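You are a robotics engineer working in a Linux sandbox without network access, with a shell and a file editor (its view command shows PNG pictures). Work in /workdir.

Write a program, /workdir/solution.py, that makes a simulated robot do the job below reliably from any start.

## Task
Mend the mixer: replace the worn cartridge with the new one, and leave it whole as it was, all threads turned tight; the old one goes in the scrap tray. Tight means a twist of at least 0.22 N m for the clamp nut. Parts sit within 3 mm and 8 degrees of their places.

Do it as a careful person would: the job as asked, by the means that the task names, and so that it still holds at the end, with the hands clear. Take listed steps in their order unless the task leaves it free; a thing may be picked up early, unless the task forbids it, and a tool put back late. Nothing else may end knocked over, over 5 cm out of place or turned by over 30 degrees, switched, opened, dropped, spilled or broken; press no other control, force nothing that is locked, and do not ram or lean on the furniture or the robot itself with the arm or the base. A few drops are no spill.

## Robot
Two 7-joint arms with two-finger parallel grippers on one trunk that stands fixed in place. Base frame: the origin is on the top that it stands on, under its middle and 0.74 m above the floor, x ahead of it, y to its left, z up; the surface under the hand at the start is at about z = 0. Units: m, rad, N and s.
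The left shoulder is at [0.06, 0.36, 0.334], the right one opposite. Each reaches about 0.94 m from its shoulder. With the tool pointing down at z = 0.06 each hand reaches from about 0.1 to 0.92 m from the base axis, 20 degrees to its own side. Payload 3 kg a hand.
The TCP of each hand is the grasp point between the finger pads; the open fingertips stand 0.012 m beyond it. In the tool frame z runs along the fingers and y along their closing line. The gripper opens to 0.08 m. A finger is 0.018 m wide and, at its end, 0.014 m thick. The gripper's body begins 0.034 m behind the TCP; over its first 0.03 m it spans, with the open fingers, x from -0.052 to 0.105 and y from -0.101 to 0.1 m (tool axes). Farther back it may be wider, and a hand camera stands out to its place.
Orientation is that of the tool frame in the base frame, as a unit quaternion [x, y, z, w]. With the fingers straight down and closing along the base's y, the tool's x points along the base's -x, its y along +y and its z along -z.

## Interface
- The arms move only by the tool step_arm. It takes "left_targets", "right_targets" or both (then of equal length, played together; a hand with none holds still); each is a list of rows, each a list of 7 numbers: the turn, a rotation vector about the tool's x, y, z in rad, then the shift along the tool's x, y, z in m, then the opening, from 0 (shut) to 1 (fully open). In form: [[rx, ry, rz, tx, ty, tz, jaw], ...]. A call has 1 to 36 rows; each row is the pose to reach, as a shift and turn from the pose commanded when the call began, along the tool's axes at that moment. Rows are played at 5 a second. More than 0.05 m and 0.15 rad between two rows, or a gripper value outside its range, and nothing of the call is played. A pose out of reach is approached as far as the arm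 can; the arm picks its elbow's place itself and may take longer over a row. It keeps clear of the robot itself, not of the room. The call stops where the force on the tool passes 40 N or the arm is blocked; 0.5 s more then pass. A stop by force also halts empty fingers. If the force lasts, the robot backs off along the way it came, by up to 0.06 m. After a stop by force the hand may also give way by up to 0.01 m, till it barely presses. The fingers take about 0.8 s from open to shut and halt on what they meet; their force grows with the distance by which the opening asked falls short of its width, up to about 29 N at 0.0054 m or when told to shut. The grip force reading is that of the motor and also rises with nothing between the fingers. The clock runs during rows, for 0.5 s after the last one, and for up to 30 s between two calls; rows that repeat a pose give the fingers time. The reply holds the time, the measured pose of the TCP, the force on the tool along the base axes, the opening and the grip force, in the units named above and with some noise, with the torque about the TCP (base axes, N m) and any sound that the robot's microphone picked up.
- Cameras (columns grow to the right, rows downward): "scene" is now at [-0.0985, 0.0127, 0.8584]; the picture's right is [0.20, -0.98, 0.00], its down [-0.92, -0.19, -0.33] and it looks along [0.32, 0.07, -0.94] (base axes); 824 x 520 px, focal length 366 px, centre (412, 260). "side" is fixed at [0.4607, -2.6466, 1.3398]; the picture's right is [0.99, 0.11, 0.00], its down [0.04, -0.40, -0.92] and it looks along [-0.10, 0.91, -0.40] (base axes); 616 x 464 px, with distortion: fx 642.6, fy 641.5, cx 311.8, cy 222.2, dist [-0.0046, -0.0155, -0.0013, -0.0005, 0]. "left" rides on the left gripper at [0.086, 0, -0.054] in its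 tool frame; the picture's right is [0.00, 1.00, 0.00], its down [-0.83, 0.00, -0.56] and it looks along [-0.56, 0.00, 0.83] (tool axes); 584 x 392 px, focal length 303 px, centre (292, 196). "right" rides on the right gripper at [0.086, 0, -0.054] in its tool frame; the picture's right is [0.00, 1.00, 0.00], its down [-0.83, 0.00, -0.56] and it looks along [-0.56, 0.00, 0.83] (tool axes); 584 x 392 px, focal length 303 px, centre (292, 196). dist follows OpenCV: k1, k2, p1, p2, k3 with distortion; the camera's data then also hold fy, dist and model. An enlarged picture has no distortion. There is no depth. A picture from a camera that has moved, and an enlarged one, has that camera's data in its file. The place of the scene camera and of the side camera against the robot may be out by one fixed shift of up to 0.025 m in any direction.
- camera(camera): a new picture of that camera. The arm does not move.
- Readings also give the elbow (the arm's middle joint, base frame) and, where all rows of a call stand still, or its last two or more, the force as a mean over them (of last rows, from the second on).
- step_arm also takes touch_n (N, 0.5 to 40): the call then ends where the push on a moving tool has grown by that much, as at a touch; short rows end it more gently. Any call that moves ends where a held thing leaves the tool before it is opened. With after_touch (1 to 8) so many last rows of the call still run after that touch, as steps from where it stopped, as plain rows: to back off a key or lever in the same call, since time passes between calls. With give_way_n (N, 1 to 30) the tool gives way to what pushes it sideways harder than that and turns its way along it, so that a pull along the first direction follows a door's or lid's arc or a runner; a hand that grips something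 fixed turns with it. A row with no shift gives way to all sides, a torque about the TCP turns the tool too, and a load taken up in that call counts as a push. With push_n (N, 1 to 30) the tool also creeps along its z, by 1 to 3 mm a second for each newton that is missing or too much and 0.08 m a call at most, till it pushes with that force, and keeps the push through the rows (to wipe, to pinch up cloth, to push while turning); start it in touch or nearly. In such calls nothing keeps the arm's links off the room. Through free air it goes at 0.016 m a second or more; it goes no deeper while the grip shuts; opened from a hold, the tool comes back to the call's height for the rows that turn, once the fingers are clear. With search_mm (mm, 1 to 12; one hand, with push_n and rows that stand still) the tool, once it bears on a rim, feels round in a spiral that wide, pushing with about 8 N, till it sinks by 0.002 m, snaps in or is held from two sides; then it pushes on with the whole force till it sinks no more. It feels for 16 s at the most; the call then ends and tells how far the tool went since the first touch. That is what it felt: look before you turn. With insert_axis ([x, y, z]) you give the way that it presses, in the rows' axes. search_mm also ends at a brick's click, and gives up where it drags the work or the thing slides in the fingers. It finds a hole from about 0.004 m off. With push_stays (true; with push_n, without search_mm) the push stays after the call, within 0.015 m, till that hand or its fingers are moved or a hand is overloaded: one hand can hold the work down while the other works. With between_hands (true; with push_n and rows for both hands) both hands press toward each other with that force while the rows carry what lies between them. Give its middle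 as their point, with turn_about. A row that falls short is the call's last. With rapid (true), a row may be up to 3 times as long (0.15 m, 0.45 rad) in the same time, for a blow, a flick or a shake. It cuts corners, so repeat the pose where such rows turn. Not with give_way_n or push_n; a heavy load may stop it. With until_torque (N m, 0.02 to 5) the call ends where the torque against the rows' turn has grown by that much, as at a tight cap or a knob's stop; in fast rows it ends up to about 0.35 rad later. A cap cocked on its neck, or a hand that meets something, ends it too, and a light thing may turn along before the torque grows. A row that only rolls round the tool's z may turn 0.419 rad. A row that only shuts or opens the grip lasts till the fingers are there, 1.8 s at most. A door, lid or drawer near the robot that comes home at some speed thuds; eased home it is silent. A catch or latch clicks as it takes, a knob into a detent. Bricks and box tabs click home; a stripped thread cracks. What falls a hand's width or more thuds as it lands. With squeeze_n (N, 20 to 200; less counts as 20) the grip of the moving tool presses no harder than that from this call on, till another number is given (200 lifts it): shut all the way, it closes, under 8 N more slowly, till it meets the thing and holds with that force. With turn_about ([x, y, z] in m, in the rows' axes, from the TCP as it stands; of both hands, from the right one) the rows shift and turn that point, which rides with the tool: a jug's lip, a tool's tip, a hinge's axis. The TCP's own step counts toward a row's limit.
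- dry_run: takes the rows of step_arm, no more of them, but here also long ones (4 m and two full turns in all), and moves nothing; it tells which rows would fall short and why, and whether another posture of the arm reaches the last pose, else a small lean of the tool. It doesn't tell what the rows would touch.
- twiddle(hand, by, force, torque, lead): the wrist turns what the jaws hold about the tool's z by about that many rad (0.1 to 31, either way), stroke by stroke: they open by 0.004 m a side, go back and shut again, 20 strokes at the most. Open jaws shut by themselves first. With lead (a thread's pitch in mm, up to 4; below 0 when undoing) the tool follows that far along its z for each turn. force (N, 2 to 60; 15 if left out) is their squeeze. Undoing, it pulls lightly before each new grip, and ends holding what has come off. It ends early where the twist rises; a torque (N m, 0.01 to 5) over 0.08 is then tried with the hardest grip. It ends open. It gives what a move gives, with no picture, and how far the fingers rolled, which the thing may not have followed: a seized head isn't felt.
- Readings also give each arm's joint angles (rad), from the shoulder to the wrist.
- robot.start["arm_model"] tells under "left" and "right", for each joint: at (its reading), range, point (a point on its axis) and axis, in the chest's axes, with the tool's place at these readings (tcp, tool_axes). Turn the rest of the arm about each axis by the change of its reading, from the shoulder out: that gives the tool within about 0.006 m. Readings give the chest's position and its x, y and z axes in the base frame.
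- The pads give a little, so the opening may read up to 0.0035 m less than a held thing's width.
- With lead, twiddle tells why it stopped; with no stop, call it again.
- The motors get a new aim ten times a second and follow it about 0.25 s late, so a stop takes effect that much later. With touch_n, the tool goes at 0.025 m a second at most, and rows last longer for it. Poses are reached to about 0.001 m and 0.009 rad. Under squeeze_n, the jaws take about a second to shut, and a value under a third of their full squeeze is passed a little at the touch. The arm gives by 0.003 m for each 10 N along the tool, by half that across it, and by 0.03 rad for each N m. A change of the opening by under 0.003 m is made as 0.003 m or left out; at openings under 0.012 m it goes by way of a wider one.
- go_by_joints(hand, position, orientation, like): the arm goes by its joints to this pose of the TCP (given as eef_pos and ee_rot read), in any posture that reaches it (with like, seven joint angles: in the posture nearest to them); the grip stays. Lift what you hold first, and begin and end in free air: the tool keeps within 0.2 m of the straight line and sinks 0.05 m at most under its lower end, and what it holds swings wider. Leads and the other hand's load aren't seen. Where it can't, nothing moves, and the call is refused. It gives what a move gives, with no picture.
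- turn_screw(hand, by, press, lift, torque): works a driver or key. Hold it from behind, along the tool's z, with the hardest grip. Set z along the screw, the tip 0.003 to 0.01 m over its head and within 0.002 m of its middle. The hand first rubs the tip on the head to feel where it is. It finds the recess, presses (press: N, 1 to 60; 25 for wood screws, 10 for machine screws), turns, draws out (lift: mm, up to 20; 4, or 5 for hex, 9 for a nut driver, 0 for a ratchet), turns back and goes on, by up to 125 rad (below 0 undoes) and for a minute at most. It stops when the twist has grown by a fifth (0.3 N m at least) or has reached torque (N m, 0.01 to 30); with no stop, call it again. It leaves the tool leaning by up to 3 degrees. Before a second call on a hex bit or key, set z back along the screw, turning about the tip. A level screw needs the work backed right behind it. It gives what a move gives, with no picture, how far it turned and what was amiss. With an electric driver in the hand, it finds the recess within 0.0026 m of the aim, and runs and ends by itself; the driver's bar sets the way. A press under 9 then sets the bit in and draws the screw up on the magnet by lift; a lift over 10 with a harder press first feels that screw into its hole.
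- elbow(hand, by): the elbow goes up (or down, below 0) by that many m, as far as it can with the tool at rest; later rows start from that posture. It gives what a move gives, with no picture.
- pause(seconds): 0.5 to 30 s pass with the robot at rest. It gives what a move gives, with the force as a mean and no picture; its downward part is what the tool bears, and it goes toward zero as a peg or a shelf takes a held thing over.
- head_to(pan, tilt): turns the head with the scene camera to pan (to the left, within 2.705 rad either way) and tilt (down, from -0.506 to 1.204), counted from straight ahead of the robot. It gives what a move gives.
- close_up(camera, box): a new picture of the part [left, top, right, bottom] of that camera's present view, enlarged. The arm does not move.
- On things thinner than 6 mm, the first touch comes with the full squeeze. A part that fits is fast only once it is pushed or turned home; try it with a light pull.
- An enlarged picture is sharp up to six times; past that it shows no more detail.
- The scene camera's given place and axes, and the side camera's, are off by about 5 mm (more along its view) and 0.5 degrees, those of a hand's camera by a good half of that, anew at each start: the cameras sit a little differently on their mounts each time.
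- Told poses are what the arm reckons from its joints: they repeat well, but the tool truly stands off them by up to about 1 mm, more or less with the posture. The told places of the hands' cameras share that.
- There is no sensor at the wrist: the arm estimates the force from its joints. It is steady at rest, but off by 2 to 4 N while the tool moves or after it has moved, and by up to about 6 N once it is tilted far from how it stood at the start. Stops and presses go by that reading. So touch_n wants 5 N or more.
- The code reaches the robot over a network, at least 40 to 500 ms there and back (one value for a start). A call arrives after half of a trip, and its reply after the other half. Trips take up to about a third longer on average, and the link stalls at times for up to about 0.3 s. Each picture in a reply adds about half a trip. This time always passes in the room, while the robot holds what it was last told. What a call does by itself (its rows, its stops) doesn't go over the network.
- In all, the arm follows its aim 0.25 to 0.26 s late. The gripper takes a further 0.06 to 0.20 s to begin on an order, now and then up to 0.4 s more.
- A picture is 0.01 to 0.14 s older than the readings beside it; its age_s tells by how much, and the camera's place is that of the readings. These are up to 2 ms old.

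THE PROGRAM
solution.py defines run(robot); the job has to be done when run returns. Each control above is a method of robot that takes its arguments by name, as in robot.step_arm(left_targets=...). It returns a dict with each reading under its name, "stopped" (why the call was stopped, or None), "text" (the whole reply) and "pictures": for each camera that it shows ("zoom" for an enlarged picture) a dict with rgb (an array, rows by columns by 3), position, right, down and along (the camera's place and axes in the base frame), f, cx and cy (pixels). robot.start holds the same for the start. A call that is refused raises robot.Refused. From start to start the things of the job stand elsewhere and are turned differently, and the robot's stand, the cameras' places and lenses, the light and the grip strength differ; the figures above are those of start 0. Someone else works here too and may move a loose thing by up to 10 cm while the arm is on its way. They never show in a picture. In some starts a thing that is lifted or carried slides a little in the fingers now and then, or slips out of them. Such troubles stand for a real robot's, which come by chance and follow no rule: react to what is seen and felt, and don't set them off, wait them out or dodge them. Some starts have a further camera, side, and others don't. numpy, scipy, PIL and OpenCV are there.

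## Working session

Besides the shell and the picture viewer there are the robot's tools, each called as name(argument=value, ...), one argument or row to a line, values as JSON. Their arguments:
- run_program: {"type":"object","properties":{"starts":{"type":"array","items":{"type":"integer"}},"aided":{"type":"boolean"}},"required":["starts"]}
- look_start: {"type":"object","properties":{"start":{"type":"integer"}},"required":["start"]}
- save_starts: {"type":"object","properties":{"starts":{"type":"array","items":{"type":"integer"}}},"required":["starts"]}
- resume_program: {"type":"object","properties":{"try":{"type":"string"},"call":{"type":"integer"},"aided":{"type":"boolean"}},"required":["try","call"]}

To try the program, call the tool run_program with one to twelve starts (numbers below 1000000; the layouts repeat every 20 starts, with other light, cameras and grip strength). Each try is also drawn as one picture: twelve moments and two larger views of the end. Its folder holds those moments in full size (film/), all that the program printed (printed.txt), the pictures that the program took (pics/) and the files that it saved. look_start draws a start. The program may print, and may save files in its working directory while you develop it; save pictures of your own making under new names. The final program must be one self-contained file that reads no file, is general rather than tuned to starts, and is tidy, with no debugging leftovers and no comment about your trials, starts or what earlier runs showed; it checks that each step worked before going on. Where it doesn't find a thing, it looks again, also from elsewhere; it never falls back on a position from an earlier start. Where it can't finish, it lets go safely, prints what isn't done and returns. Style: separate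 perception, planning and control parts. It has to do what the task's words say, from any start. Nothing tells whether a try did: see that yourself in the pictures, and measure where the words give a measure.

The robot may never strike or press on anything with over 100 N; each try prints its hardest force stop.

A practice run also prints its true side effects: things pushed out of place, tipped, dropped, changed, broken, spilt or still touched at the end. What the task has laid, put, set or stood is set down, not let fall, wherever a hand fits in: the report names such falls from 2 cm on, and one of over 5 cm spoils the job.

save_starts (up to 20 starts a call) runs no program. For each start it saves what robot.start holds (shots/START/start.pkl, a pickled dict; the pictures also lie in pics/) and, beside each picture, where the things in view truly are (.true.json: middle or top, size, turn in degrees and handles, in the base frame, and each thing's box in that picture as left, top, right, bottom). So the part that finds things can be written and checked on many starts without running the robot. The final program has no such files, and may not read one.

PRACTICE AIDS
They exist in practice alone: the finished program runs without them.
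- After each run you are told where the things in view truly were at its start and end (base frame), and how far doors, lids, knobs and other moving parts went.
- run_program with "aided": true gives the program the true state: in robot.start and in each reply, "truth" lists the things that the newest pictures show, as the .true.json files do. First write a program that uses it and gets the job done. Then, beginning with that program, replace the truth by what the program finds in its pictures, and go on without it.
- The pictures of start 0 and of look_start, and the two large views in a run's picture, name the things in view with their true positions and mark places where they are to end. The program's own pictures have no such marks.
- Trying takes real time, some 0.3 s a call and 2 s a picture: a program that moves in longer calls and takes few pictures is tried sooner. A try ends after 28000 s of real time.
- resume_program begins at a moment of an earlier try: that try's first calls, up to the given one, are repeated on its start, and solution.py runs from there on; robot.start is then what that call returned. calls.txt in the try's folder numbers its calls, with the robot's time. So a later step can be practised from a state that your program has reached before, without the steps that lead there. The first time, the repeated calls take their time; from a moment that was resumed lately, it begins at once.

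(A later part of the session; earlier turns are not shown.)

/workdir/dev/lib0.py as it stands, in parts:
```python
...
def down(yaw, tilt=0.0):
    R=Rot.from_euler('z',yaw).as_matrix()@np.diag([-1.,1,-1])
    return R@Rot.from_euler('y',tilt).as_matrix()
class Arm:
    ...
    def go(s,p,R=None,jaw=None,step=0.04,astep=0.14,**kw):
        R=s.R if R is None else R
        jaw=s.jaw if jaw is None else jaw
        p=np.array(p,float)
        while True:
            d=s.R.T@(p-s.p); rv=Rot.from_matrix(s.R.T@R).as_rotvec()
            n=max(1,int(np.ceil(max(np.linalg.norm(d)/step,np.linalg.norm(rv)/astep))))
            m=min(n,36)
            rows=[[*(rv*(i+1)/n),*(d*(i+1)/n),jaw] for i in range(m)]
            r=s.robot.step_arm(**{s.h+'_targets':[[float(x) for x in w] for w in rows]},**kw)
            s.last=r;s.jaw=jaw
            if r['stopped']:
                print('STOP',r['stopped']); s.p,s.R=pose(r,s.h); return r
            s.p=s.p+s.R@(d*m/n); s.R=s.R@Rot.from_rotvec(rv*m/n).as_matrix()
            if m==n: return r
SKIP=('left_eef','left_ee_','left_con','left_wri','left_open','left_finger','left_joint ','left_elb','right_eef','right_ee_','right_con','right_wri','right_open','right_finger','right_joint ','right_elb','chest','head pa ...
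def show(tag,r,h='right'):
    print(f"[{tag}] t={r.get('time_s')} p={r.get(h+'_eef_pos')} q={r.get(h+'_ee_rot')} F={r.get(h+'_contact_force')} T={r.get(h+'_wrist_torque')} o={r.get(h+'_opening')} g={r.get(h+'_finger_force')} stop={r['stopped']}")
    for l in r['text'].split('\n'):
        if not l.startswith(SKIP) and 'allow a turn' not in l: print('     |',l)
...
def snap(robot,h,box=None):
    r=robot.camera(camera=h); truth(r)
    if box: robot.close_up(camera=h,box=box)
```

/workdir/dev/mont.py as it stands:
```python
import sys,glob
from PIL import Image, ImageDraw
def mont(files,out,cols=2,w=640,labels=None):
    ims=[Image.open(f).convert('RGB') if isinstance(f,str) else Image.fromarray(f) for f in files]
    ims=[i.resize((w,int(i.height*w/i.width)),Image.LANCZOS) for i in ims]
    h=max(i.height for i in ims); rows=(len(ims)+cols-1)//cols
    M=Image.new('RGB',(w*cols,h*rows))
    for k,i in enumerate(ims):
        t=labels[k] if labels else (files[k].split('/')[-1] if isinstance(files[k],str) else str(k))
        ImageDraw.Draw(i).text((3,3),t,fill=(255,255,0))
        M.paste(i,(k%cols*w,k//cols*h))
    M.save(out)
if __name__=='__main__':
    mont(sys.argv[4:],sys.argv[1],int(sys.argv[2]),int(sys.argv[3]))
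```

```bash
cd /workdir; cat > dev/e1.py <<'E'
def run(robot):
    A=Arm(robot,'right'); M=np.array([0.282,0.0]); A.jaw=0
    show('up',A.go([*M,0.17]))
    A.go(A.p,down(0))
    snap(robot,'right',[170,150,420,390])
    S=[0.26,0.14]
    A.go([*S,0.17]);A.go([*S,0.025])
    show('touch',A.go([*S,0.005],touch_n=5))
    A.go(A.p,jaw=1)
    A.go([*S,0.08])
    snap(robot,'right',[170,100,420,330])
    A.go([*S,0.17])
    A.go([*M,0.15])
    snap(robot,'right',[200,150,390,330])
    A.go([M[0]+0.03,0,0.10],down(0,0.5))
    snap(robot,'right',[200,150,390,330])
    A.go([*M,0.15],down(0))
    show('at',A.go([*M,0.1165]))
    snap(robot,'right',[200,200,390,390])
    show('grip',A.go(A.p,jaw=0))
    snap(robot,'right',[200,200,390,390])
    for i in range(3):
        show('pull',A.go(A.p+[0,0,0.002]))
    show('up',A.go([*M,0.17]))
    snap(robot,'right',[200,150,390,390])
E
sed -i 's/A.go(\[M\[0\]+0.03,0,0.10\],down(0,0.5))/A.go([M[0]-0.01,0,0.15],down(0,-0.45))/' dev/e1.py
sed -i "s/    r=robot.camera(camera=h); truth(r)/    r=robot.camera(camera=h); print('    T',[(t['name'][:8],t['centre'],t['yaw'],t['tilt']) for t in r.get('truth',[]) if 'centre' in t and 'leaf' not in t['name'] and 'tray' not in t['name']])/" dev/lib0.py
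sed -i "s/print('STOP',r\['stopped'\]); //; s/stop={r\['stopped'\]}/stop={str(r['stopped'])[:80]}/; s/'time_s')$/'time_s','stopped','left_mean')/" dev/lib0.py
cat dev/lib0.py dev/e1.py > solution.py
```

```text
(no output)
```

resume_program(
  try="006_start0",
  call=53,
  aided=true,
)

```text
start 0: the program ran to its end; ended at 144 s after 31 calls; force stops 1, the hardest at 71 N; side effects: mx ring is still touched; picture: runs/007_start0/film.png
truly, at the start (base frame, m): new cartridge middle [0.147, 0.134, 0.036], turned 20.0 degrees; cover sleeve middle [0.282, 0.0, 0.104], turned -90.0 degrees; mixer lever middle [0.252, 0.0, 0.139], turned -90.0 degrees; scrap tray top [0.168, -0.143, 0.004], turned -115.0 degrees; mixer leaflet middle [0.551, -0.066, 0.133], turned -91.0 degrees
truly, at the end (base frame, m): new cartridge middle [0.147, 0.134, 0.036], turned 20.0 degrees; pressure ring middle [0.281, -0.002, 0.158], turned -90.0 degrees; clamp nut middle [0.315, 0.103, 0.011], turned -69.0 degrees; cover sleeve middle [0.379, 0.167, 0.016], turned -82.0 degrees; mixer lever middle [0.3, -0.16, 0.016], turned -90.0 degrees; worn cartridge middle [0.28, 0.0, 0.104], turned -91.0 degrees; scrap tray top [0.168, -0.143, 0.004], turned -115.0 degrees; scrap tray middle [0.168, -0.143, 0.014], turned -115.0 degrees; mixer leaflet middle [0.551, -0.066, 0.133], turned -91.0 degrees
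82, 0.0, 0.105], -89.0, 0), ('clamp nu', [0.315, 0.103, 0.011], -69.0, 180), ('cover sl', [0.379, 0.167, 0.016], -82.0, 0), ('mixer le', [0.3, -0.16, 0.016], -90.0, 0), ('worn car', [0.28, 0.0, 0.104], -90.0, 0)]
    T [('new cart', [0.147, 0.134, 0.036], 20.0, 0), ('pressure', [0.282, 0.0, 0.105], -89.0, 0), ('clamp nu', [0.315, 0.103, 0.011], -69.0, 180), ('cover sl', [0.379, 0.167, 0.016], -82.0, 0), ('mixer le', [0.3, -0.16, 0.016], -90.0, 0), ('worn car', [0.28, 0.0, 0.104], -90.0, 0)]
[at] t=138.5 p=[0.2793, 0.0002, 0.1161] q=[0.352, 0.936, 0.004, -0.004] F=[-2.3, 1.2, 0.7] T=[-0.21, -0.23, 0.17] o=0.08 g=0.0 stop=None
     | stops so far: 1, the hardest at 71 N
    T [('new cart', [0.147, 0.134, 0.036], 20.0, 0), ('pressure', [0.282, 0.0, 0.105], -89.0, 0), ('clamp nu', [0.315, 0.103, 0.011], -69.0, 180), ('cover sl', [0.379, 0.167, 0.016], -82.0, 0), ('mixer le', [0.3, -0.16, 0.016], -90.0, 0), ('worn car', [0.28, 0.0, 0.104], -90.0, 0)]
[grip] t=140.1 p=[0.2797, 0.0003, 0.1161] q=[0.352, 0.936, 0.005, -0.004] F=[-1.2, 2.2, 1.4] T=[-0.17, -0.3, 0.09] o=0.037 g=29.1 stop=None
     | right_mean force: [-1.74, 1.68, 1.18]
     | stops so far: 1, the hardest at 71 N
    T [('new cart', [0.147, 0.134, 0.036], 20.0, 0), ('pressure', [0.281, -0.001, 0.105], -90.0, 0), ('clamp nu', [0.315, 0.103, 0.011], -69.0, 180), ('cover sl', [0.379, 0.167, 0.016], -82.0, 0), ('mixer le', [0.3, -0.16, 0.016], -90.0, 0), ('worn car', [0.28, 0.0, 0.104], -90.0, 0)]
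[pull] t=141.0 p=[0.2796, 0.0003, 0.1173] q=[0.352, 0.936, 0.005, -0.005] F=[-1.6, 0.9, 0.1] T=[-0.03, -0.21, 0.03] o=0.037 g=28.9 stop=None
     | stops so far: 1, the hardest at 71 N
[pull] t=141.8 p=[0.2796, 0.0004, 0.1197] q=[0.352, 0.936, 0.005, -0.005] F=[-1.8, 1.8, 0.5] T=[-0.2, -0.2, -0.01] o=0.037 g=28.7 stop=None
     | stops so far: 1, the hardest at 71 N
[pull] t=142.5 p=[0.2796, 0.0002, 0.1213] q=[0.352, 0.936, 0.005, -0.004] F=[-1.9, 1.3, 0.5] T=[-0.19, -0.26, -0.09] o=0.037 g=29.0 stop=None
     | stops so far: 1, the hardest at 71 N
[up] t=143.5 p=[0.2799, -0.0014, 0.1691] q=[0.352, 0.936, 0.005, -0.005] F=[-0.5, 2.3, -0.9] T=[-0.23, -0.1, 0.02] o=0.037 g=28.8 stop=None
     | stops so far: 1, the hardest at 71 N
    T [('new cart', [0.147, 0.134, 0.036], 20.0, 0), ('pressure', [0.281, -0.002, 0.158], -90.0, 0), ('clamp nu', [0.315, 0.103, 0.011], -69.0, 180), ('cover sl', [0.379, 0.167, 0.016], -82.0, 0), ('mixer le', [0.3, -0.16, 0.016], -90.0, 0), ('worn car', [0.28, 0.0, 0.104], -91.0, 0)]
```

```bash
cd /workdir; head -12 runs/007_start0/printed.txt | cut -c1-330; tail -32 runs/007_start0/calls.txt | head -12; cd runs/007_start0/pics; ls *.png; python3 ../../../dev/mont.py /tmp/a.png 3 480 $(ls *_zoom.png)
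```

```text
[up] t=125.5 p=[0.2823, -0.0007, 0.1712] q=[0.574, 0.819, 0.004, -0.003] F=[0.6, 2.3, -1.0] T=[-0.37, 0.08, -0.01] o=0.048 g=29.1 stop=None
    T [('new cart', [0.147, 0.134, 0.036], 20.0, 0), ('pressure', [0.282, 0.0, 0.105], -90.0, 0), ('clamp nu', [0.282, 0.0, 0.166], 49.0, 1), ('cover sl', [0.36, 0.141, 0.016], -90.0, 0), ('mixer le', [0.3, -0.16, 0.016], -90.0, 0), ('worn car', [0.28, 0.0, 0.104], -90.0, 0)]
[touch] t=130.4 p=[0.2921, 0.0216, 0.1533] q=[0.353, 0.936, 0.001, -0.002] F=[0.8, 0.7, 0.5] T=[-0.16, 0.05, -0.01] o=0.048 g=28.9 stop=stopped in row 1 (right hand): the force on the tool changed by as much as was a
     | stops so far: 1, the hardest at 71 N
    T [('new cart', [0.147, 0.134, 0.036], 20.0, 0), ('pressure', [0.282, 0.0, 0.105], -89.0, 0), ('clamp nu', [0.315, 0.103, 0.011], -69.0, 180), ('cover sl', [0.379, 0.167, 0.016], -82.0, 0), ('mixer le', [0.3, -0.16, 0.016], -90.0, 0), ('worn car', [0.28, 0.0, 0.104], -90.0, 0)]
    T [('new cart', [0.147, 0.134, 0.036], 20.0, 0), ('pressure', [0.282, 0.0, 0.105], -89.0, 0), ('clamp nu', [0.315, 0.103, 0.011], -69.0, 180), ('cover sl', [0.379, 0.167, 0.016], -82.0, 0), ('mixer le', [0.3, -0.16, 0.016], -90.0, 0), ('worn car', [0.28, 0.0, 0.104], -90.0, 0)]
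    T [('new cart', [0.147, 0.134, 0.036], 20.0, 0), ('pressure', [0.282, 0.0, 0.105], -89.0, 0), ('clamp nu', [0.315, 0.103, 0.011], -69.0, 180), ('cover sl', [0.379, 0.167, 0.016], -82.0, 0), ('mixer le', [0.3, -0.16, 0.016], -90.0, 0), ('worn car', [0.28, 0.0, 0.104], -90.0, 0)]
[at] t=138.5 p=[0.2793, 0.0002, 0.1161] q=[0.352, 0.936, 0.004, -0.004] F=[-2.3, 1.2, 0.7] T=[-0.21, -0.23, 0.17] o=0.08 g=0.0 stop=None
     | stops so far: 1, the hardest at 71 N
    T [('new cart', [0.147, 0.134, 0.036], 20.0, 0), ('pressure', [0.282, 0.0, 0.105], -89.0, 0), ('clamp nu', [0.315, 0.103, 0.011], -69.0, 180), ('cover sl', [0.379, 0.167, 0.016], -82.0, 0), ('mixer le', [0.3, -0.16, 0.016], -90.0, 0), ('worn car', [0.28, 0.0, 0.104], -90.0, 0)]
[grip] t=140.1 p=[0.2797, 0.0003, 0.1161] q=[0.352, 0.936, 0.005, -0.004] F=[-1.2, 2.2, 1.4] T=[-0.17, -0.3, 0.09] o=0.037 g=29.1 stop=None
     | right_mean force: [-1.74, 1.68, 1.18]
53 124.5 s camera
54 125.5 s step_arm
55 127.6 s step_arm
56 127.6 s camera
57 127.7 s close_up
58 128.5 s step_arm
59 129.5 s step_arm
60 130.4 s step_arm
61 131.6 s step_arm
62 132.9 s step_arm
63 133.0 s camera
64 133.1 s close_up
065_right.png
068_right.png
069_zoom.png
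076_right.png
077_zoom.png
080_right.png
081_zoom.png
083_right.png
084_zoom.png
087_right.png
089_zoom.png
091_right.png
092_zoom.png
097_right.png
098_zoom.png
```

View /tmp/a.png

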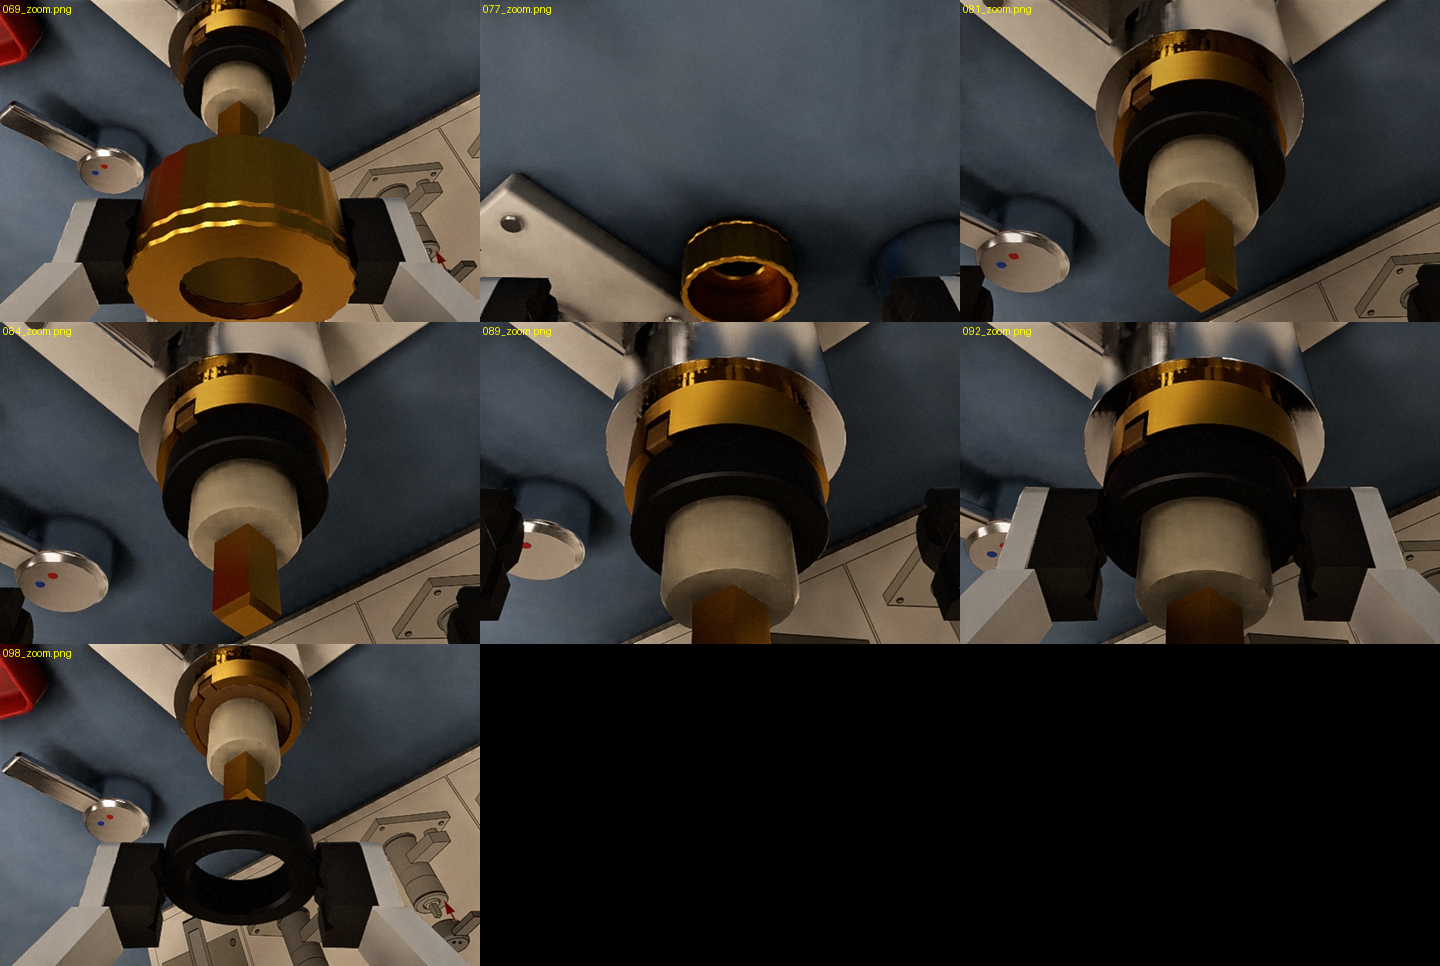

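```bash
cd /workdir
cat > dev/lib1.py <<'E'
import numpy as np
from scipy.spatial.transform import Rotation
SHOULDER={'left':np.array([0.06,0.36]),'right':np.array([0.06,-0.36])}
def tool_axes(yaw,pitch=0.0):
    return Rotation.from_euler('z',yaw).as_matrix()@np.diag([-1.,1,-1])@Rotation.from_euler('y',pitch).as_matrix()
def wrap(a): return (a+np.pi)%(2*np.pi)-np.pi
class Hand:
    def __init__(s,robot,name):
        s.robot=robot;s.name=name;s.read(robot.start);s.sync()
        s.jaw=0.0 if s.grip>5 else min(1,s.opening/0.08)
    def read(s,r):
        n=s.name;s.reply=r
        s.pos=np.array(r[n+'_eef_pos'],float);s.axes=Rotation.from_quat(r[n+'_ee_rot']).as_matrix()
        s.force=np.array(r[n+'_contact_force']);s.opening=r[n+'_opening'];s.grip=r[n+'_finger_force'];s.joints=r[n+'_joint angles']
        d=s.pos[:2]-SHOULDER[n];guess=np.arctan2(d[1],d[0])+(s.joints[6] if n=='left' else -s.joints[6])
        s.seen_yaw=guess+wrap(np.arctan2(-s.axes[0,1],s.axes[1,1])-guess)
    def sync(s):
        s.p=s.pos.copy();s.R=s.axes.copy();s.yaw=s.seen_yaw;s.pitch=Rotation.from_matrix(tool_axes(s.yaw).T@s.R).as_rotvec()[1]
    def go(s,p=None,yaw=None,pitch=0.0,jaw=None,step=0.04,hold=0,**kw):
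        p=s.p if p is None else np.array(p,float); yaw=s.yaw if yaw is None else yaw; jaw=s.jaw if jaw is None else jaw
        p0,y0,t0=s.p.copy(),s.yaw,s.pitch
        n=max(1,int(np.ceil(max(np.linalg.norm(p-p0)/step,np.hypot(yaw-y0,pitch-t0)/0.135))))
        way=[(p0+(p-p0)*k,y0+(yaw-y0)*k,t0+(pitch-t0)*k) for k in [(i+1)/n for i in range(n)]+[1]*hold]
        for i in range(0,len(way),22):
            part=way[i:i+22]
            rows=[[float(v) for v in (*Rotation.from_matrix(s.R.T@tool_axes(y,t)).as_rotvec(),*(s.R.T@(q-s.p)),jaw)] for q,y,t in part]
            r=s.robot.step_arm(**{s.name+'_targets':rows},**kw); s.read(r); s.jaw=jaw
            if r['stopped'] or 'out of reach' in r['text'] or 'push_n' in kw or 'give_way_n' in kw:
                s.sync()
                if 'out of reach' in r['text'] or (r['stopped'] and not kw): show('!!',r,s.name); raise RuntimeError('move failed')
                return r
            s.p,s.yaw,s.pitch=part[-1]; s.R=tool_axes(s.yaw,s.pitch)
        return r
    def call(s,fn,**kw):
        r=getattr(s.robot,fn)(**kw); s.read(r); s.sync(); return r
SKIP=('left_eef','left_ee_','left_con','left_wri','left_open','left_finger','left_joint ','left_elb','right_eef','right_ee_','right_con','right_wri','right_open','right_finger','right_joint ','right_elb','chest','head pan','time_s','stopped','left_mean','stops so')
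def show(tag,r,h='right'):
    R=Rotation.from_quat(r[h+'_ee_rot']).as_matrix()
    print(f"[{tag}] t={r.get('time_s')} p={r.get(h+'_eef_pos')} yaw={np.degrees(np.arctan2(-R[0,1],R[1,1])):.1f} z={R[:2,2].round(3)} F={r.get(h+'_contact_force')} T={r.get(h+'_wrist_torque')} o={r.get(h+'_opening')} g={r.get(h+'_finger_force')} {str(r['stopped'] or '')[:130]}")
    for l in r['text'].split('\n'):
        if not l.startswith(SKIP) and 'allow a turn' not in l: print('     |',l)
def snap(robot,h,box=None,name=None):
    r=robot.close_up(camera=h,box=box) if box else robot.camera(camera=h)
    if name: print('    T',[(t['name'][:8],t['centre'],t['yaw'],t['tilt']) for t in r.get('truth',[]) if 'centre' in t and name in t['name']])
    return r
E
cat > dev/e1.py <<'E'
def run(robot):
    A=Hand(robot,'right'); M=np.array([0.282,0.0]); print(A.yaw,A.joints)
    A.go([*M,0.17]); A.go(yaw=0); print(A.joints)
    show('yaw0',A.reply)
    for i in range(3): show('hold',A.go(hold=2))
    S=[0.26,0.14]
    A.go([*S,0.17]);A.go([*S,0.025])
    show('touch',A.go([*S,0.005],touch_n=5))
    A.go(jaw=1)
    A.go([*S,0.08])
    snap(robot,'right',[170,100,420,330],'nut')
    A.go([*S,0.17])
    A.go([*M,0.16])
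    show('at',A.go([*M,0.1165]))
    for i in range(3): show('hold',A.go(hold=2))
    show('grip',A.go(jaw=0))
    A.go([*M,0.17],step=0.01)
    S=[0.33,-0.25];S=[0.36,0.23]
    A.go([*S,0.17]);A.go([*S,0.025])
    show('touch',A.go([*S,0.005],touch_n=5))
    A.go(jaw=1)
    A.go([*S,0.07])
    snap(robot,'right',[170,100,420,330],'ring')
    A.go([*S,0.17])
    A.go([*M,0.16])
    snap(robot,'right',[200,150,390,330],'worn')
    show('at',A.go([*M,0.1165],hold=2))
    show('grip',A.go(jaw=0))
    for i in range(4):
        show('pull',A.go(A.p+[0,0,0.002]))
    show('up',A.go([*M,0.2],step=0.01))
    snap(robot,'right',[170,100,420,390],'worn')
    A.go([0.19,-0.05,0.2]); A.go([0.19,-0.075,0.2]) 
    S=[0.2,0.25]
    A.go([0.25,0.1,0.22]);A.go([*S,0.2]);A.go([*S,0.06])
    show('touch',A.go([*S,0.03],touch_n=5))
    A.go(jaw=1)
    A.go([*S,0.17]);A.go([*M,0.17]);A.go([*M,0.125])
    snap(robot,'right',[200,150,390,330],'worn')
E
sed -i '/A.go(\[0.19,-0.05,0.2\])/d' dev/e1.py
cat dev/lib1.py dev/e1.py > solution.py
```

```text
(no output)
```

resume_program(
  try="006_start0",
  call=53,
  aided=true,
)

```text
start 0: the program crashed; ended at 179 s after 39 calls; force stops 0; side effects: mx old is still touched; picture: runs/008_start0/film.png
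truly, at the start (base frame, m): new cartridge middle [0.147, 0.134, 0.036], turned 20.0 degrees; cover sleeve middle [0.282, 0.0, 0.104], turned -90.0 degrees; mixer lever middle [0.252, 0.0, 0.139], turned -90.0 degrees; scrap tray top [0.168, -0.143, 0.004], turned -115.0 degrees; mixer leaflet middle [0.551, -0.066, 0.133], turned -91.0 degrees
truly, at the end (base frame, m): new cartridge middle [0.147, 0.134, 0.036], turned 20.0 degrees; pressure ring middle [0.359, 0.23, 0.005], turned -90.0 degrees; clamp nut middle [0.26, 0.14, 0.011], turned 90.0 degrees; cover sleeve middle [0.36, 0.141, 0.016], turned -90.0 degrees; mixer lever middle [0.3, -0.16, 0.016], turned -90.0 degrees; worn cartridge middle [0.2, 0.24, 0.189], turned -90.0 degrees; scrap tray top [0.168, -0.143, 0.004], turned -115.0 degrees; mixer leaflet middle [0.551, -0.066, 0.133], turned -91.0 degrees; scrap tray middle [0.168, -0.143, 0.014], turned -115.0 degrees
=[0.2835, 0.0005, 0.117] yaw=-0.2 z=[-0.004 -0.004] F=[-1.5, 2.0, -1.9] T=[-0.31, -0.08, 0.07] o=0.036 g=29.8 
     | right_mean force: [-1.63, 2.04, -1.92]
[touch] t=160.7 p=[0.3605, 0.2303, 0.0203] yaw=-0.2 z=[-0.004 -0.004] F=[-0.3, 2.8, 1.0] T=[-0.29, -0.11, -0.02] o=0.0357 g=29.2 stopped in row 1 (right hand): the force on the tool changed by as much as was asked; the commanded pose now lies on the row's lin
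    T [('pressure', [0.359, 0.23, 0.005], -90.0, 0)]
    T [('worn car', [0.28, 0.0, 0.104], -90.0, 0)]
[at] t=167.8 p=[0.2825, -0.0005, 0.1165] yaw=-0.1 z=[0.    0.002] F=[0.3, 0.0, 0.9] T=[0.02, 0.0, 0.18] o=0.0798 g=0.0 
     | right_mean force: [0.51, 0.15, 0.66]
[grip] t=169.2 p=[0.2825, -0.0006, 0.1164] yaw=-0.1 z=[0.    0.002] F=[0.1, -0.3, 0.8] T=[0.02, 0.0, 0.19] o=0.0232 g=29.0 
     | right_mean force: [0.21, -0.16, 0.95]
[pull] t=169.9 p=[0.2823, -0.0009, 0.1184] yaw=-0.1 z=[0.    0.002] F=[0.3, 0.0, -0.2] T=[-0.04, 0.03, 0.09] o=0.0232 g=28.9 
[pull] t=170.7 p=[0.2821, -0.0007, 0.1199] yaw=-0.2 z=[0.    0.002] F=[0.3, 1.0, -0.6] T=[-0.1, 0.0, -0.01] o=0.0232 g=28.6 
[pull] t=171.4 p=[0.2823, -0.0006, 0.1219] yaw=-0.1 z=[0.002 0.002] F=[0.3, 1.1, -1.6] T=[-0.02, -0.05, 0.02] o=0.0232 g=29.5 
[pull] t=172.2 p=[0.2825, -0.0009, 0.1244] yaw=-0.1 z=[0.    0.002] F=[0.2, 1.9, -2.3] T=[-0.14, -0.05, -0.03] o=0.0232 g=29.3 
[up] t=174.3 p=[0.2828, -0.0009, 0.2001] yaw=-0.1 z=[ 0.002 -0.004] F=[-1.4, 1.7, -1.9] T=[-0.27, -0.17, -0.04] o=0.0232 g=29.0 
    T [('worn car', [0.281, 0.0, 0.188], -90.0, 0)]
[!!] t=178.7 p=[0.2022, 0.2395, 0.2017] yaw=-0.1 z=[-0.002  0.004] F=[0.9, 0.9, -0.7] T=[-0.06, 0.11, 0.07] o=0.0232 g=29.2 
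     | right hand out of reach, approached as far as the arm can: row 4 (row 4: the arm would meet the other arm; short by 0.01 m and 0.0 rad)
Traceback (most recent call last):
  File "solution.py", line 79, in run
    A.go([0.25,0.1,0.22]);A.go([*S,0.2]);A.go([*S,0.06])
                          ~~~~^^^^^^^^^^
  File "solution.py", line 30, in go
    if 'out of reach' in r['text'] or (r['stopped'] and not kw): show('!!',r,s.name); raise RuntimeError('move failed')
                                                                                      ^^^^^^^^^^^^^^^^^^^^^^^^^^^^^^^^^
RuntimeError: move failed
```

```bash
cd /workdir; head -22 runs/008_start0/printed.txt | grep -v mean | cut -c1-170; tail -4 runs/008_start0/calls.txt; cd runs/008_start0/pics; python3 ../../../dev/mont.py /tmp/a.png 2 584 $(ls *_zoom.png)
```

```text
5.060571824509378 [-0.534, 0.742, 1.408, 2.564, -1.138, 0.815, -3.272]
[-1.237, 0.131, 2.227, 2.648, -0.195, 0.578, 1.152]
[yaw0] t=134.2 p=[0.2825, -0.0005, 0.1711] yaw=0.3 z=[0.006 0.004] F=[0.1, 1.1, -1.0] T=[-0.24, -0.05, 0.04] o=0.048 g=28.5 
[hold] t=135.4 p=[0.2824, -0.0005, 0.1709] yaw=-0.1 z=[0.006 0.004] F=[-0.1, 1.1, -1.0] T=[-0.27, -0.06, 0.04] o=0.048 g=29.0 
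[hold] t=136.6 p=[0.2824, -0.0005, 0.1709] yaw=-0.1 z=[0.006 0.004] F=[-0.2, 1.0, -1.1] T=[-0.25, -0.05, 0.04] o=0.048 g=28.9 
[hold] t=137.7 p=[0.2824, -0.0005, 0.1709] yaw=-0.1 z=[0.006 0.004] F=[-0.2, 1.1, -1.1] T=[-0.25, -0.07, 0.05] o=0.048 g=29.2 
[touch] t=143.3 p=[0.26, 0.14, 0.015] yaw=-0.1 z=[0.006 0.004] F=[-0.4, 0.3, 1.4] T=[-0.09, 0.02, 0.12] o=0.048 g=29.4 stopped in row 1 (right hand): the force on the too
    T [('clamp nu', [0.26, 0.14, 0.011], 90.0, 0)]
[at] t=149.1 p=[0.2837, 0.0003, 0.1167] yaw=-0.2 z=[-0.004 -0.004] F=[-1.5, 2.2, -1.6] T=[-0.34, -0.08, 0.07] o=0.08 g=0.0 
[hold] t=150.3 p=[0.2834, 0.0005, 0.1171] yaw=-0.2 z=[-0.004 -0.004] F=[-1.6, 2.0, -2.0] T=[-0.31, -0.11, 0.08] o=0.08 g=0.1 
[hold] t=151.4 p=[0.2834, 0.0005, 0.1171] yaw=-0.2 z=[-0.004 -0.004] F=[-1.6, 2.1, -1.9] T=[-0.33, -0.11, 0.09] o=0.08 g=0.1 
[hold] t=152.6 p=[0.2834, 0.0006, 0.1171] yaw=-0.2 z=[-0.004 -0.004] F=[-1.6, 2.0, -2.0] T=[-0.32, -0.1, 0.08] o=0.08 g=0.1 
[grip] t=153.9 p=[0.2835, 0.0005, 0.117] yaw=-0.2 z=[-0.004 -0.004] F=[-1.5, 2.0, -1.9] T=[-0.31, -0.08, 0.07] o=0.036 g=29.8 
[touch] t=160.7 p=[0.3605, 0.2303, 0.0203] yaw=-0.2 z=[-0.004 -0.004] F=[-0.3, 2.8, 1.0] T=[-0.29, -0.11, -0.02] o=0.0357 g=29.2 stopped in row 1 (right hand): the force 
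    T [('pressure', [0.359, 0.23, 0.005], -90.0, 0)]
89 174.3 s step_arm
90 174.4 s close_up
91 175.9 s step_arm
92 178.7 s step_arm
```

View /tmp/a.png

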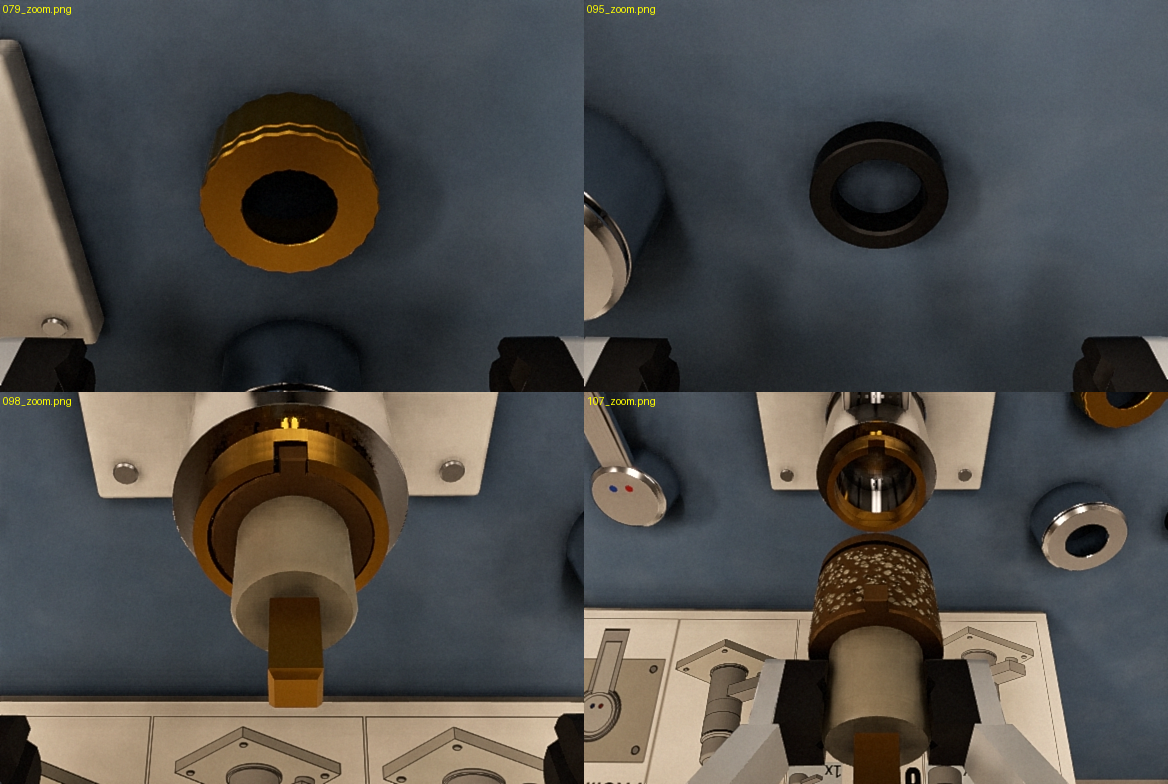

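```bash
cd /workdir
python3 - <<'E'
import sys; sys.path.insert(0,'dev')
from mont import mont
import numpy as np
from PIL import Image
ims=[np.array(Image.open(f'shots/{s}/pics/000_scene.png').convert('RGB'))[20:440,130:700] for s in range(20)]
mont(ims,'/tmp/a.png',5,390)
E
```

```text
(no output)
```

View /tmp/a.png

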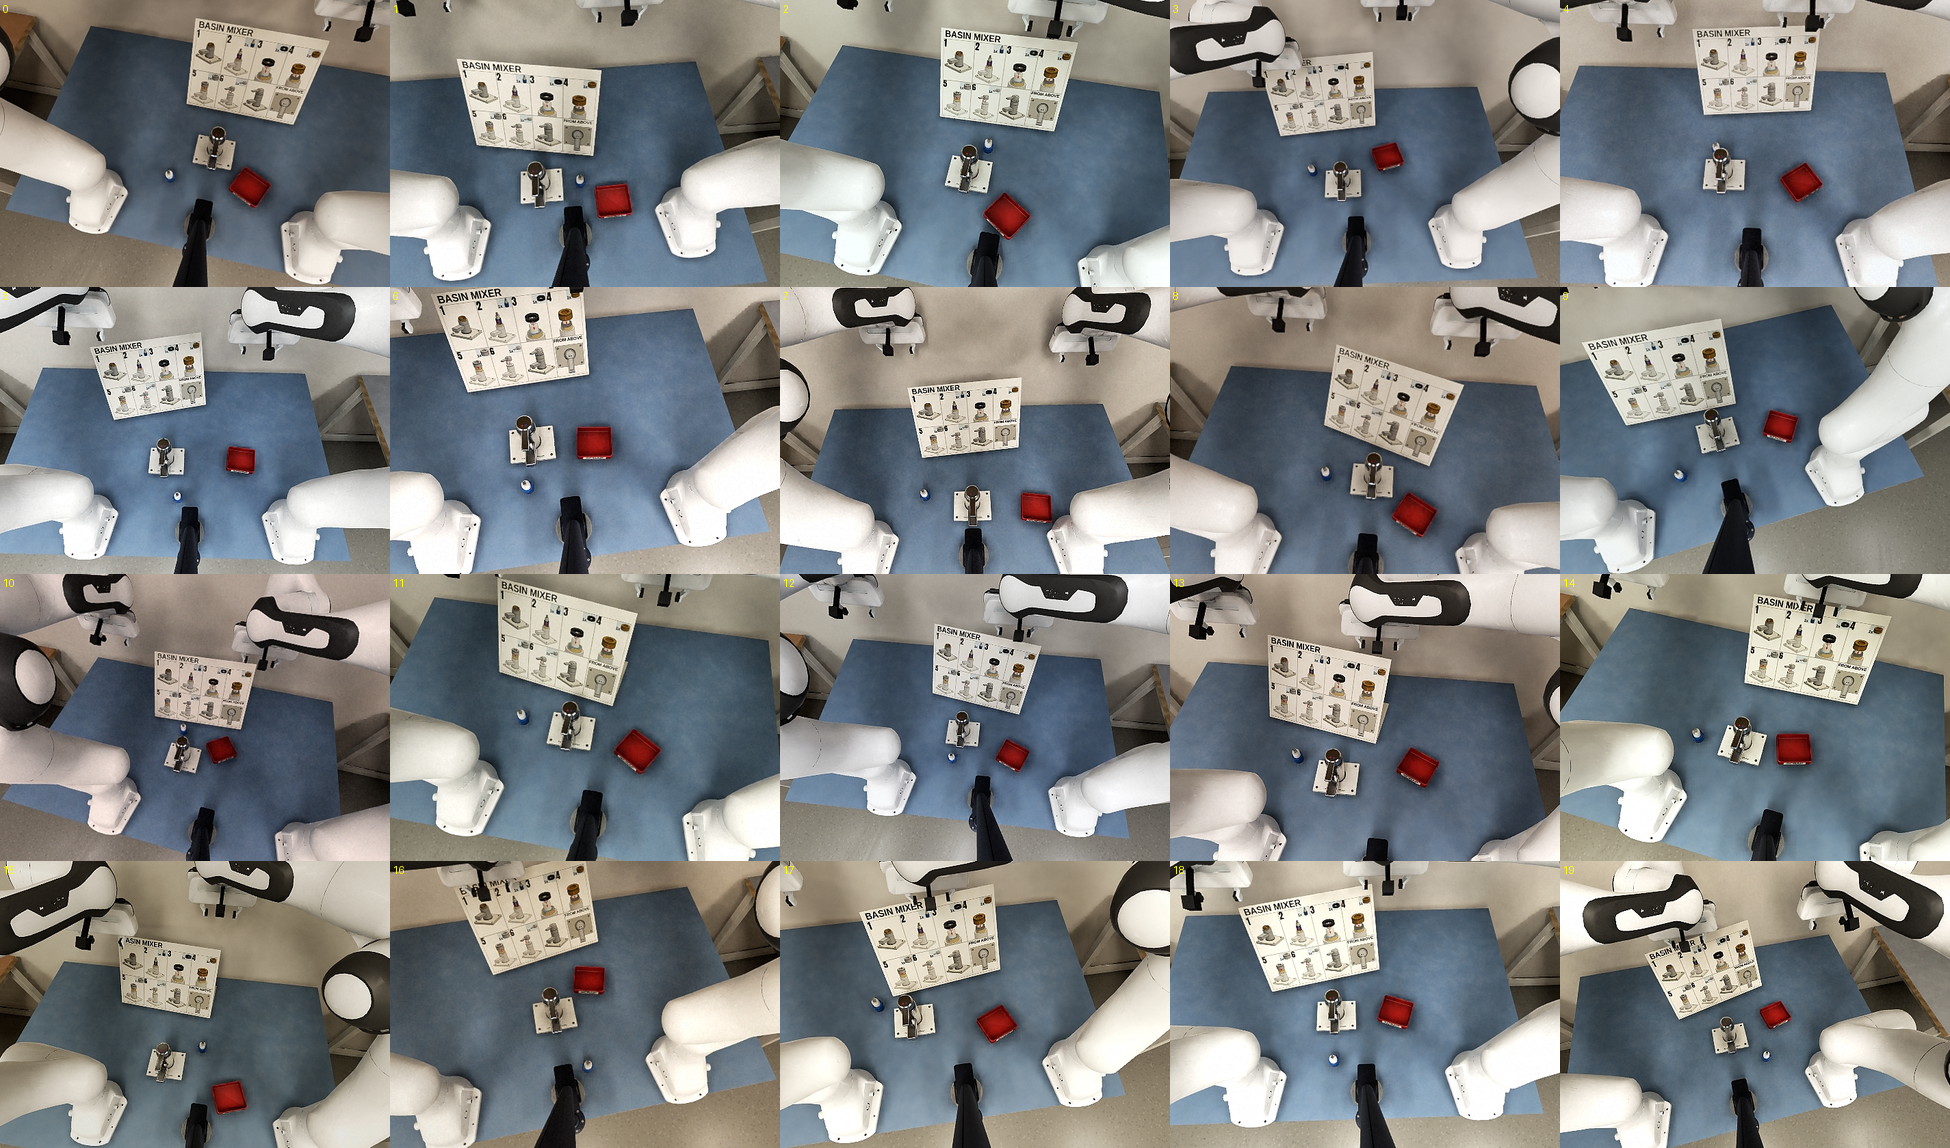

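```bash
cd /workdir
cat >> dev/lib1.py <<'E'
def fine(A,p,yaw=None,n=3,tol=0.0003):
    p=np.array(p,float); A.go(p,yaw)
    for i in range(n):
        e=p-A.pos
        if np.linalg.norm(e)<tol: break
        A.go(A.p+e)
    print('   fine',i,(1000*(A.pos-p)).round(1))
def things(robot,name):
    r=robot.camera(camera='scene'); r2=robot.camera(camera='right')
    d={t['name']:t for t in r['truth']+r2['truth'] if 'centre' in t}
    print('    T',[(t['name'][:8],t['centre'],t['yaw'],t['tilt']) for t in d.values() if name in t['name']])
E
cat > dev/e1.py <<'E'
def run(robot):
    A=Hand(robot,'right'); M=np.array([0.282,0.0])
    S=[0.40,-0.27]
    A.go([0.3,-0.15,0.24],0);A.go([*S,0.2]);A.go([*S,0.056])
    show('touch',A.go([*S,0.03],touch_n=6))
    A.go(jaw=1)
    A.go([*S,0.24]);A.go([0.25,0.05,0.24],1.92)
    C=np.array([0.147,0.134])-0.0015*np.array([np.cos(-1.22),np.sin(-1.22)])
    A.go([*C,0.11])
    snap(robot,'right',[200,130,390,310],'new')
    fine(A,[*C,0.049])
    show('grip',A.go(jaw=0))
    A.go([*C,0.2])
    A.go([*M,0.2],0)
    fine(A,[*M,0.154])
    snap(robot,'right',[200,130,390,390],'new')
    show('ins',A.go(A.p-[0,0,0.04],touch_n=7))
    snap(robot,'right',[200,130,390,390],'new')
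    show('push',A.go(hold=5,push_n=10))
    snap(robot,'right',[200,130,390,390],'new')
    A.go(jaw=0.6)
    A.go([*M,0.17])
    snap(robot,'right',[200,130,390,390],'new')
    S=[0.359,0.23]
    A.go([*S,0.17],0,jaw=0.7);fine(A,[*S,0.0145])
    show('grip',A.go(jaw=0))
    A.go([*S,0.18]);A.go([*M,0.18])
    fine(A,[*M,0.140])
    snap(robot,'right',[200,130,390,390],'ring')
    show('ins',A.go(A.p-[0,0,0.03],touch_n=7))
    snap(robot,'right',[200,130,390,390],'ring')
    A.go(jaw=0.7)
    A.go([*M,0.17])
    snap(robot,'right',[200,130,390,390],'ring')
    S=[0.26,0.14]
    A.go([*S,0.17],0,jaw=0.9);fine(A,[*S,0.0145])
    show('grip',A.go(jaw=0))
    A.go([*S,0.18]);A.go([*M,0.18])
    fine(A,[*M,0.133])
    show('ins',A.go(A.p-[0,0,0.03],touch_n=7))
    snap(robot,'right',[200,130,390,390],'nut')
E
cat dev/lib1.py dev/e1.py > solution.py
```

```text
(no output)
```

resume_program(
  try="008_start0",
  call=91,
  aided=true,
)

```text
start 0: the program ran to its end; ended at 245 s after 59 calls; force stops 0; side effects: mx nut is still touched; picture: runs/009_start0/film.png
truly, at the start (base frame, m): new cartridge middle [0.147, 0.134, 0.036], turned 20.0 degrees; cover sleeve middle [0.282, 0.0, 0.104], turned -90.0 degrees; mixer lever middle [0.252, 0.0, 0.139], turned -90.0 degrees; scrap tray top [0.168, -0.143, 0.004], turned -115.0 degrees; mixer leaflet middle [0.551, -0.066, 0.133], turned -91.0 degrees
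truly, at the end (base frame, m): new cartridge middle [0.281, 0.0, 0.104], turned -90.0 degrees; pressure ring middle [0.282, 0.0, 0.105], turned -90.0 degrees; clamp nut middle [0.282, 0.0, 0.107], turned 90.0 degrees; cover sleeve middle [0.36, 0.141, 0.016], turned -90.0 degrees; mixer lever middle [0.3, -0.16, 0.016], turned -90.0 degrees; scrap tray top [0.168, -0.143, 0.004], turned -115.0 degrees; scrap tray middle [0.168, -0.143, 0.014], turned -115.0 degrees; mixer leaflet middle [0.551, -0.066, 0.133], turned -91.0 degrees
[touch] t=184.6 p=[0.3998, -0.2697, 0.0453] yaw=0.1 z=[-0.002  0.004] F=[-1.0, 0.7, 0.2] T=[-0.17, -0.13, 0.13] o=0.024 g=28.9 stopped in row 1 (right hand): the force on the tool changed by as much as was asked; the commanded pose now lies on the row's lin
    T [('new cart', [0.147, 0.134, 0.036], 20.0, 0)]
   fine 2 [-0.2 -0.1 -0.1]
[grip] t=196.5 p=[0.1464, 0.1353, 0.0488] yaw=110.1 z=[ 0.    -0.003] F=[0.9, 0.7, 1.8] T=[-0.11, 0.05, 0.15] o=0.0232 g=29.3 
     | right_mean force: [0.82, 0.69, 1.85]
   fine 2 [0.2 0.5 0.1]
    T [('new cart', [0.28, 0.001, 0.141], -90.0, 0)]
[ins] t=207.3 p=[0.2827, 0.0, 0.1164] yaw=0.1 z=[ 0.    -0.002] F=[-2.4, -0.9, 6.7] T=[-0.17, -0.11, 0.08] o=0.0232 g=28.8 stopped in row 2 (right hand): the force on the tool changed by as much as was asked; the commanded pose now lies on the row's lin
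    T [('new cart', [0.281, 0.0, 0.104], -90.0, 0)]
[push] t=209.1 p=[0.2826, 0.0002, 0.1164] yaw=0.1 z=[ 0.002 -0.002] F=[-2.7, -1.7, 11.1] T=[-0.16, 0.06, 0.02] o=0.0232 g=29.4 
     | right_mean force: [-2.03, -1.78, 10.98]
    T [('new cart', [0.281, 0.0, 0.104], -90.0, 0)]
    T [('new cart', [0.281, 0.0, 0.104], -90.0, 0)]
   fine 2 [-0.6 -0.2  0. ]
[grip] t=219.0 p=[0.3585, 0.2302, 0.014] yaw=-0.0 z=[-0.004  0.004] F=[-1.3, 1.9, 0.0] T=[-0.38, -0.07, 0.1] o=0.0362 g=28.6 
     | right_mean force: [-1.42, 1.96, -0.12]
   fine 2 [-0.3 -0.5 -0.6]
    T [('pressure', [0.282, 0.0, 0.131], -90.0, 0)]
[ins] t=227.9 p=[0.2824, -0.0004, 0.1134] yaw=-0.0 z=[-0.004  0.004] F=[-0.8, 2.5, -0.8] T=[-0.29, -0.16, -0.03] o=0.0362 g=28.4 stopped in row 1 (right hand): the force on the tool changed by as much as was asked; the commanded pose now lies on the row's lin
    T [('pressure', [0.283, 0.0, 0.105], -90.0, 0)]
    T [('pressure', [0.282, 0.0, 0.105], -90.0, 0)]
   fine 2 [0.3 0.6 0.7]
[grip] t=236.9 p=[0.2603, 0.1406, 0.0151] yaw=0.0 z=[-0.002 -0.004] F=[-1.5, 1.0, 0.6] T=[-0.29, -0.22, 0.15] o=0.048 g=28.8 
     | right_mean force: [-1.67, 0.84, 0.55]
   fine 2 [-0.2  0.4 -0.1]
[ins] t=244.9 p=[0.2822, -0.0002, 0.1115] yaw=0.0 z=[-0.002 -0.004] F=[-0.7, 1.9, 0.5] T=[-0.49, -0.16, 0.1] o=0.048 g=28.7 stopped in row 1 (right hand): the force on the tool changed by as much as was asked; the commanded pose now lies on the row's lin
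    T [('clamp nu', [0.282, 0.0, 0.107], 90.0, 0)]
```

```bash
cd /workdir; tail -1 runs/009_start0/calls.txt; cat > dev/e1.py <<'E'
def run(robot):
    A=Hand(robot,'right'); M=np.array([0.282,0.0])
    for i in range(3):
        r=A.call('twiddle',hand='right',by=25,force=30,lead=1.5,torque=0.4)
        show('tw',r); snap(robot,'right',None,'nut')
        if r['stopped']: break
    A.jaw=min(1,A.opening/0.08)
    A.go(jaw=1)
    A.go([*M,0.18]);A.go(yaw=0)
    S=[0.36,0.141]
    A.go([*S,0.18],0,jaw=1);fine(A,[*S,0.018])
    show('grip',A.go(jaw=0))
    A.go([*S,0.18]);A.go([*M,0.18])
    fine(A,[*M,0.136])
    show('ins',A.go(A.p-[0,0,0.035],touch_n=7,step=0.002))
    snap(robot,'right',None,'sleeve')
    for f in (10,15,20,28):
        show('push',A.go(hold=5,push_n=f))
        snap(robot,'right',None,'sleeve')
    A.go(jaw=1)
    A.go([*M,0.2])
    S=[0.33,-0.16]
    A.go([*S,0.2],0,jaw=1);fine(A,[*S,0.018])
    show('grip',A.go(jaw=0))
    A.go([*S,0.2]);A.go([*M,0.2])
    fine(A,[*M,0.162])
    show('ins',A.go(A.p-[0,0,0.03],touch_n=7,step=0.002))
    snap(robot,'right',None,'lever')
    for f in (10,15,20,28):
        show('push',A.go(hold=5,push_n=f))
        snap(robot,'right',None,'lever')
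    A.go(jaw=1)
    A.go([*M,0.22])
    snap(robot,'right',None,'e')
E
sed -i "s/'left_mean',/'left_mean','right_mean',/; s/\[:130\]/[:60 if 'in row' in str(r['stopped']) else 200]/" dev/lib1.py
cat dev/lib1.py dev/e1.py > solution.py
```

```text
150 244.9 s close_up
```

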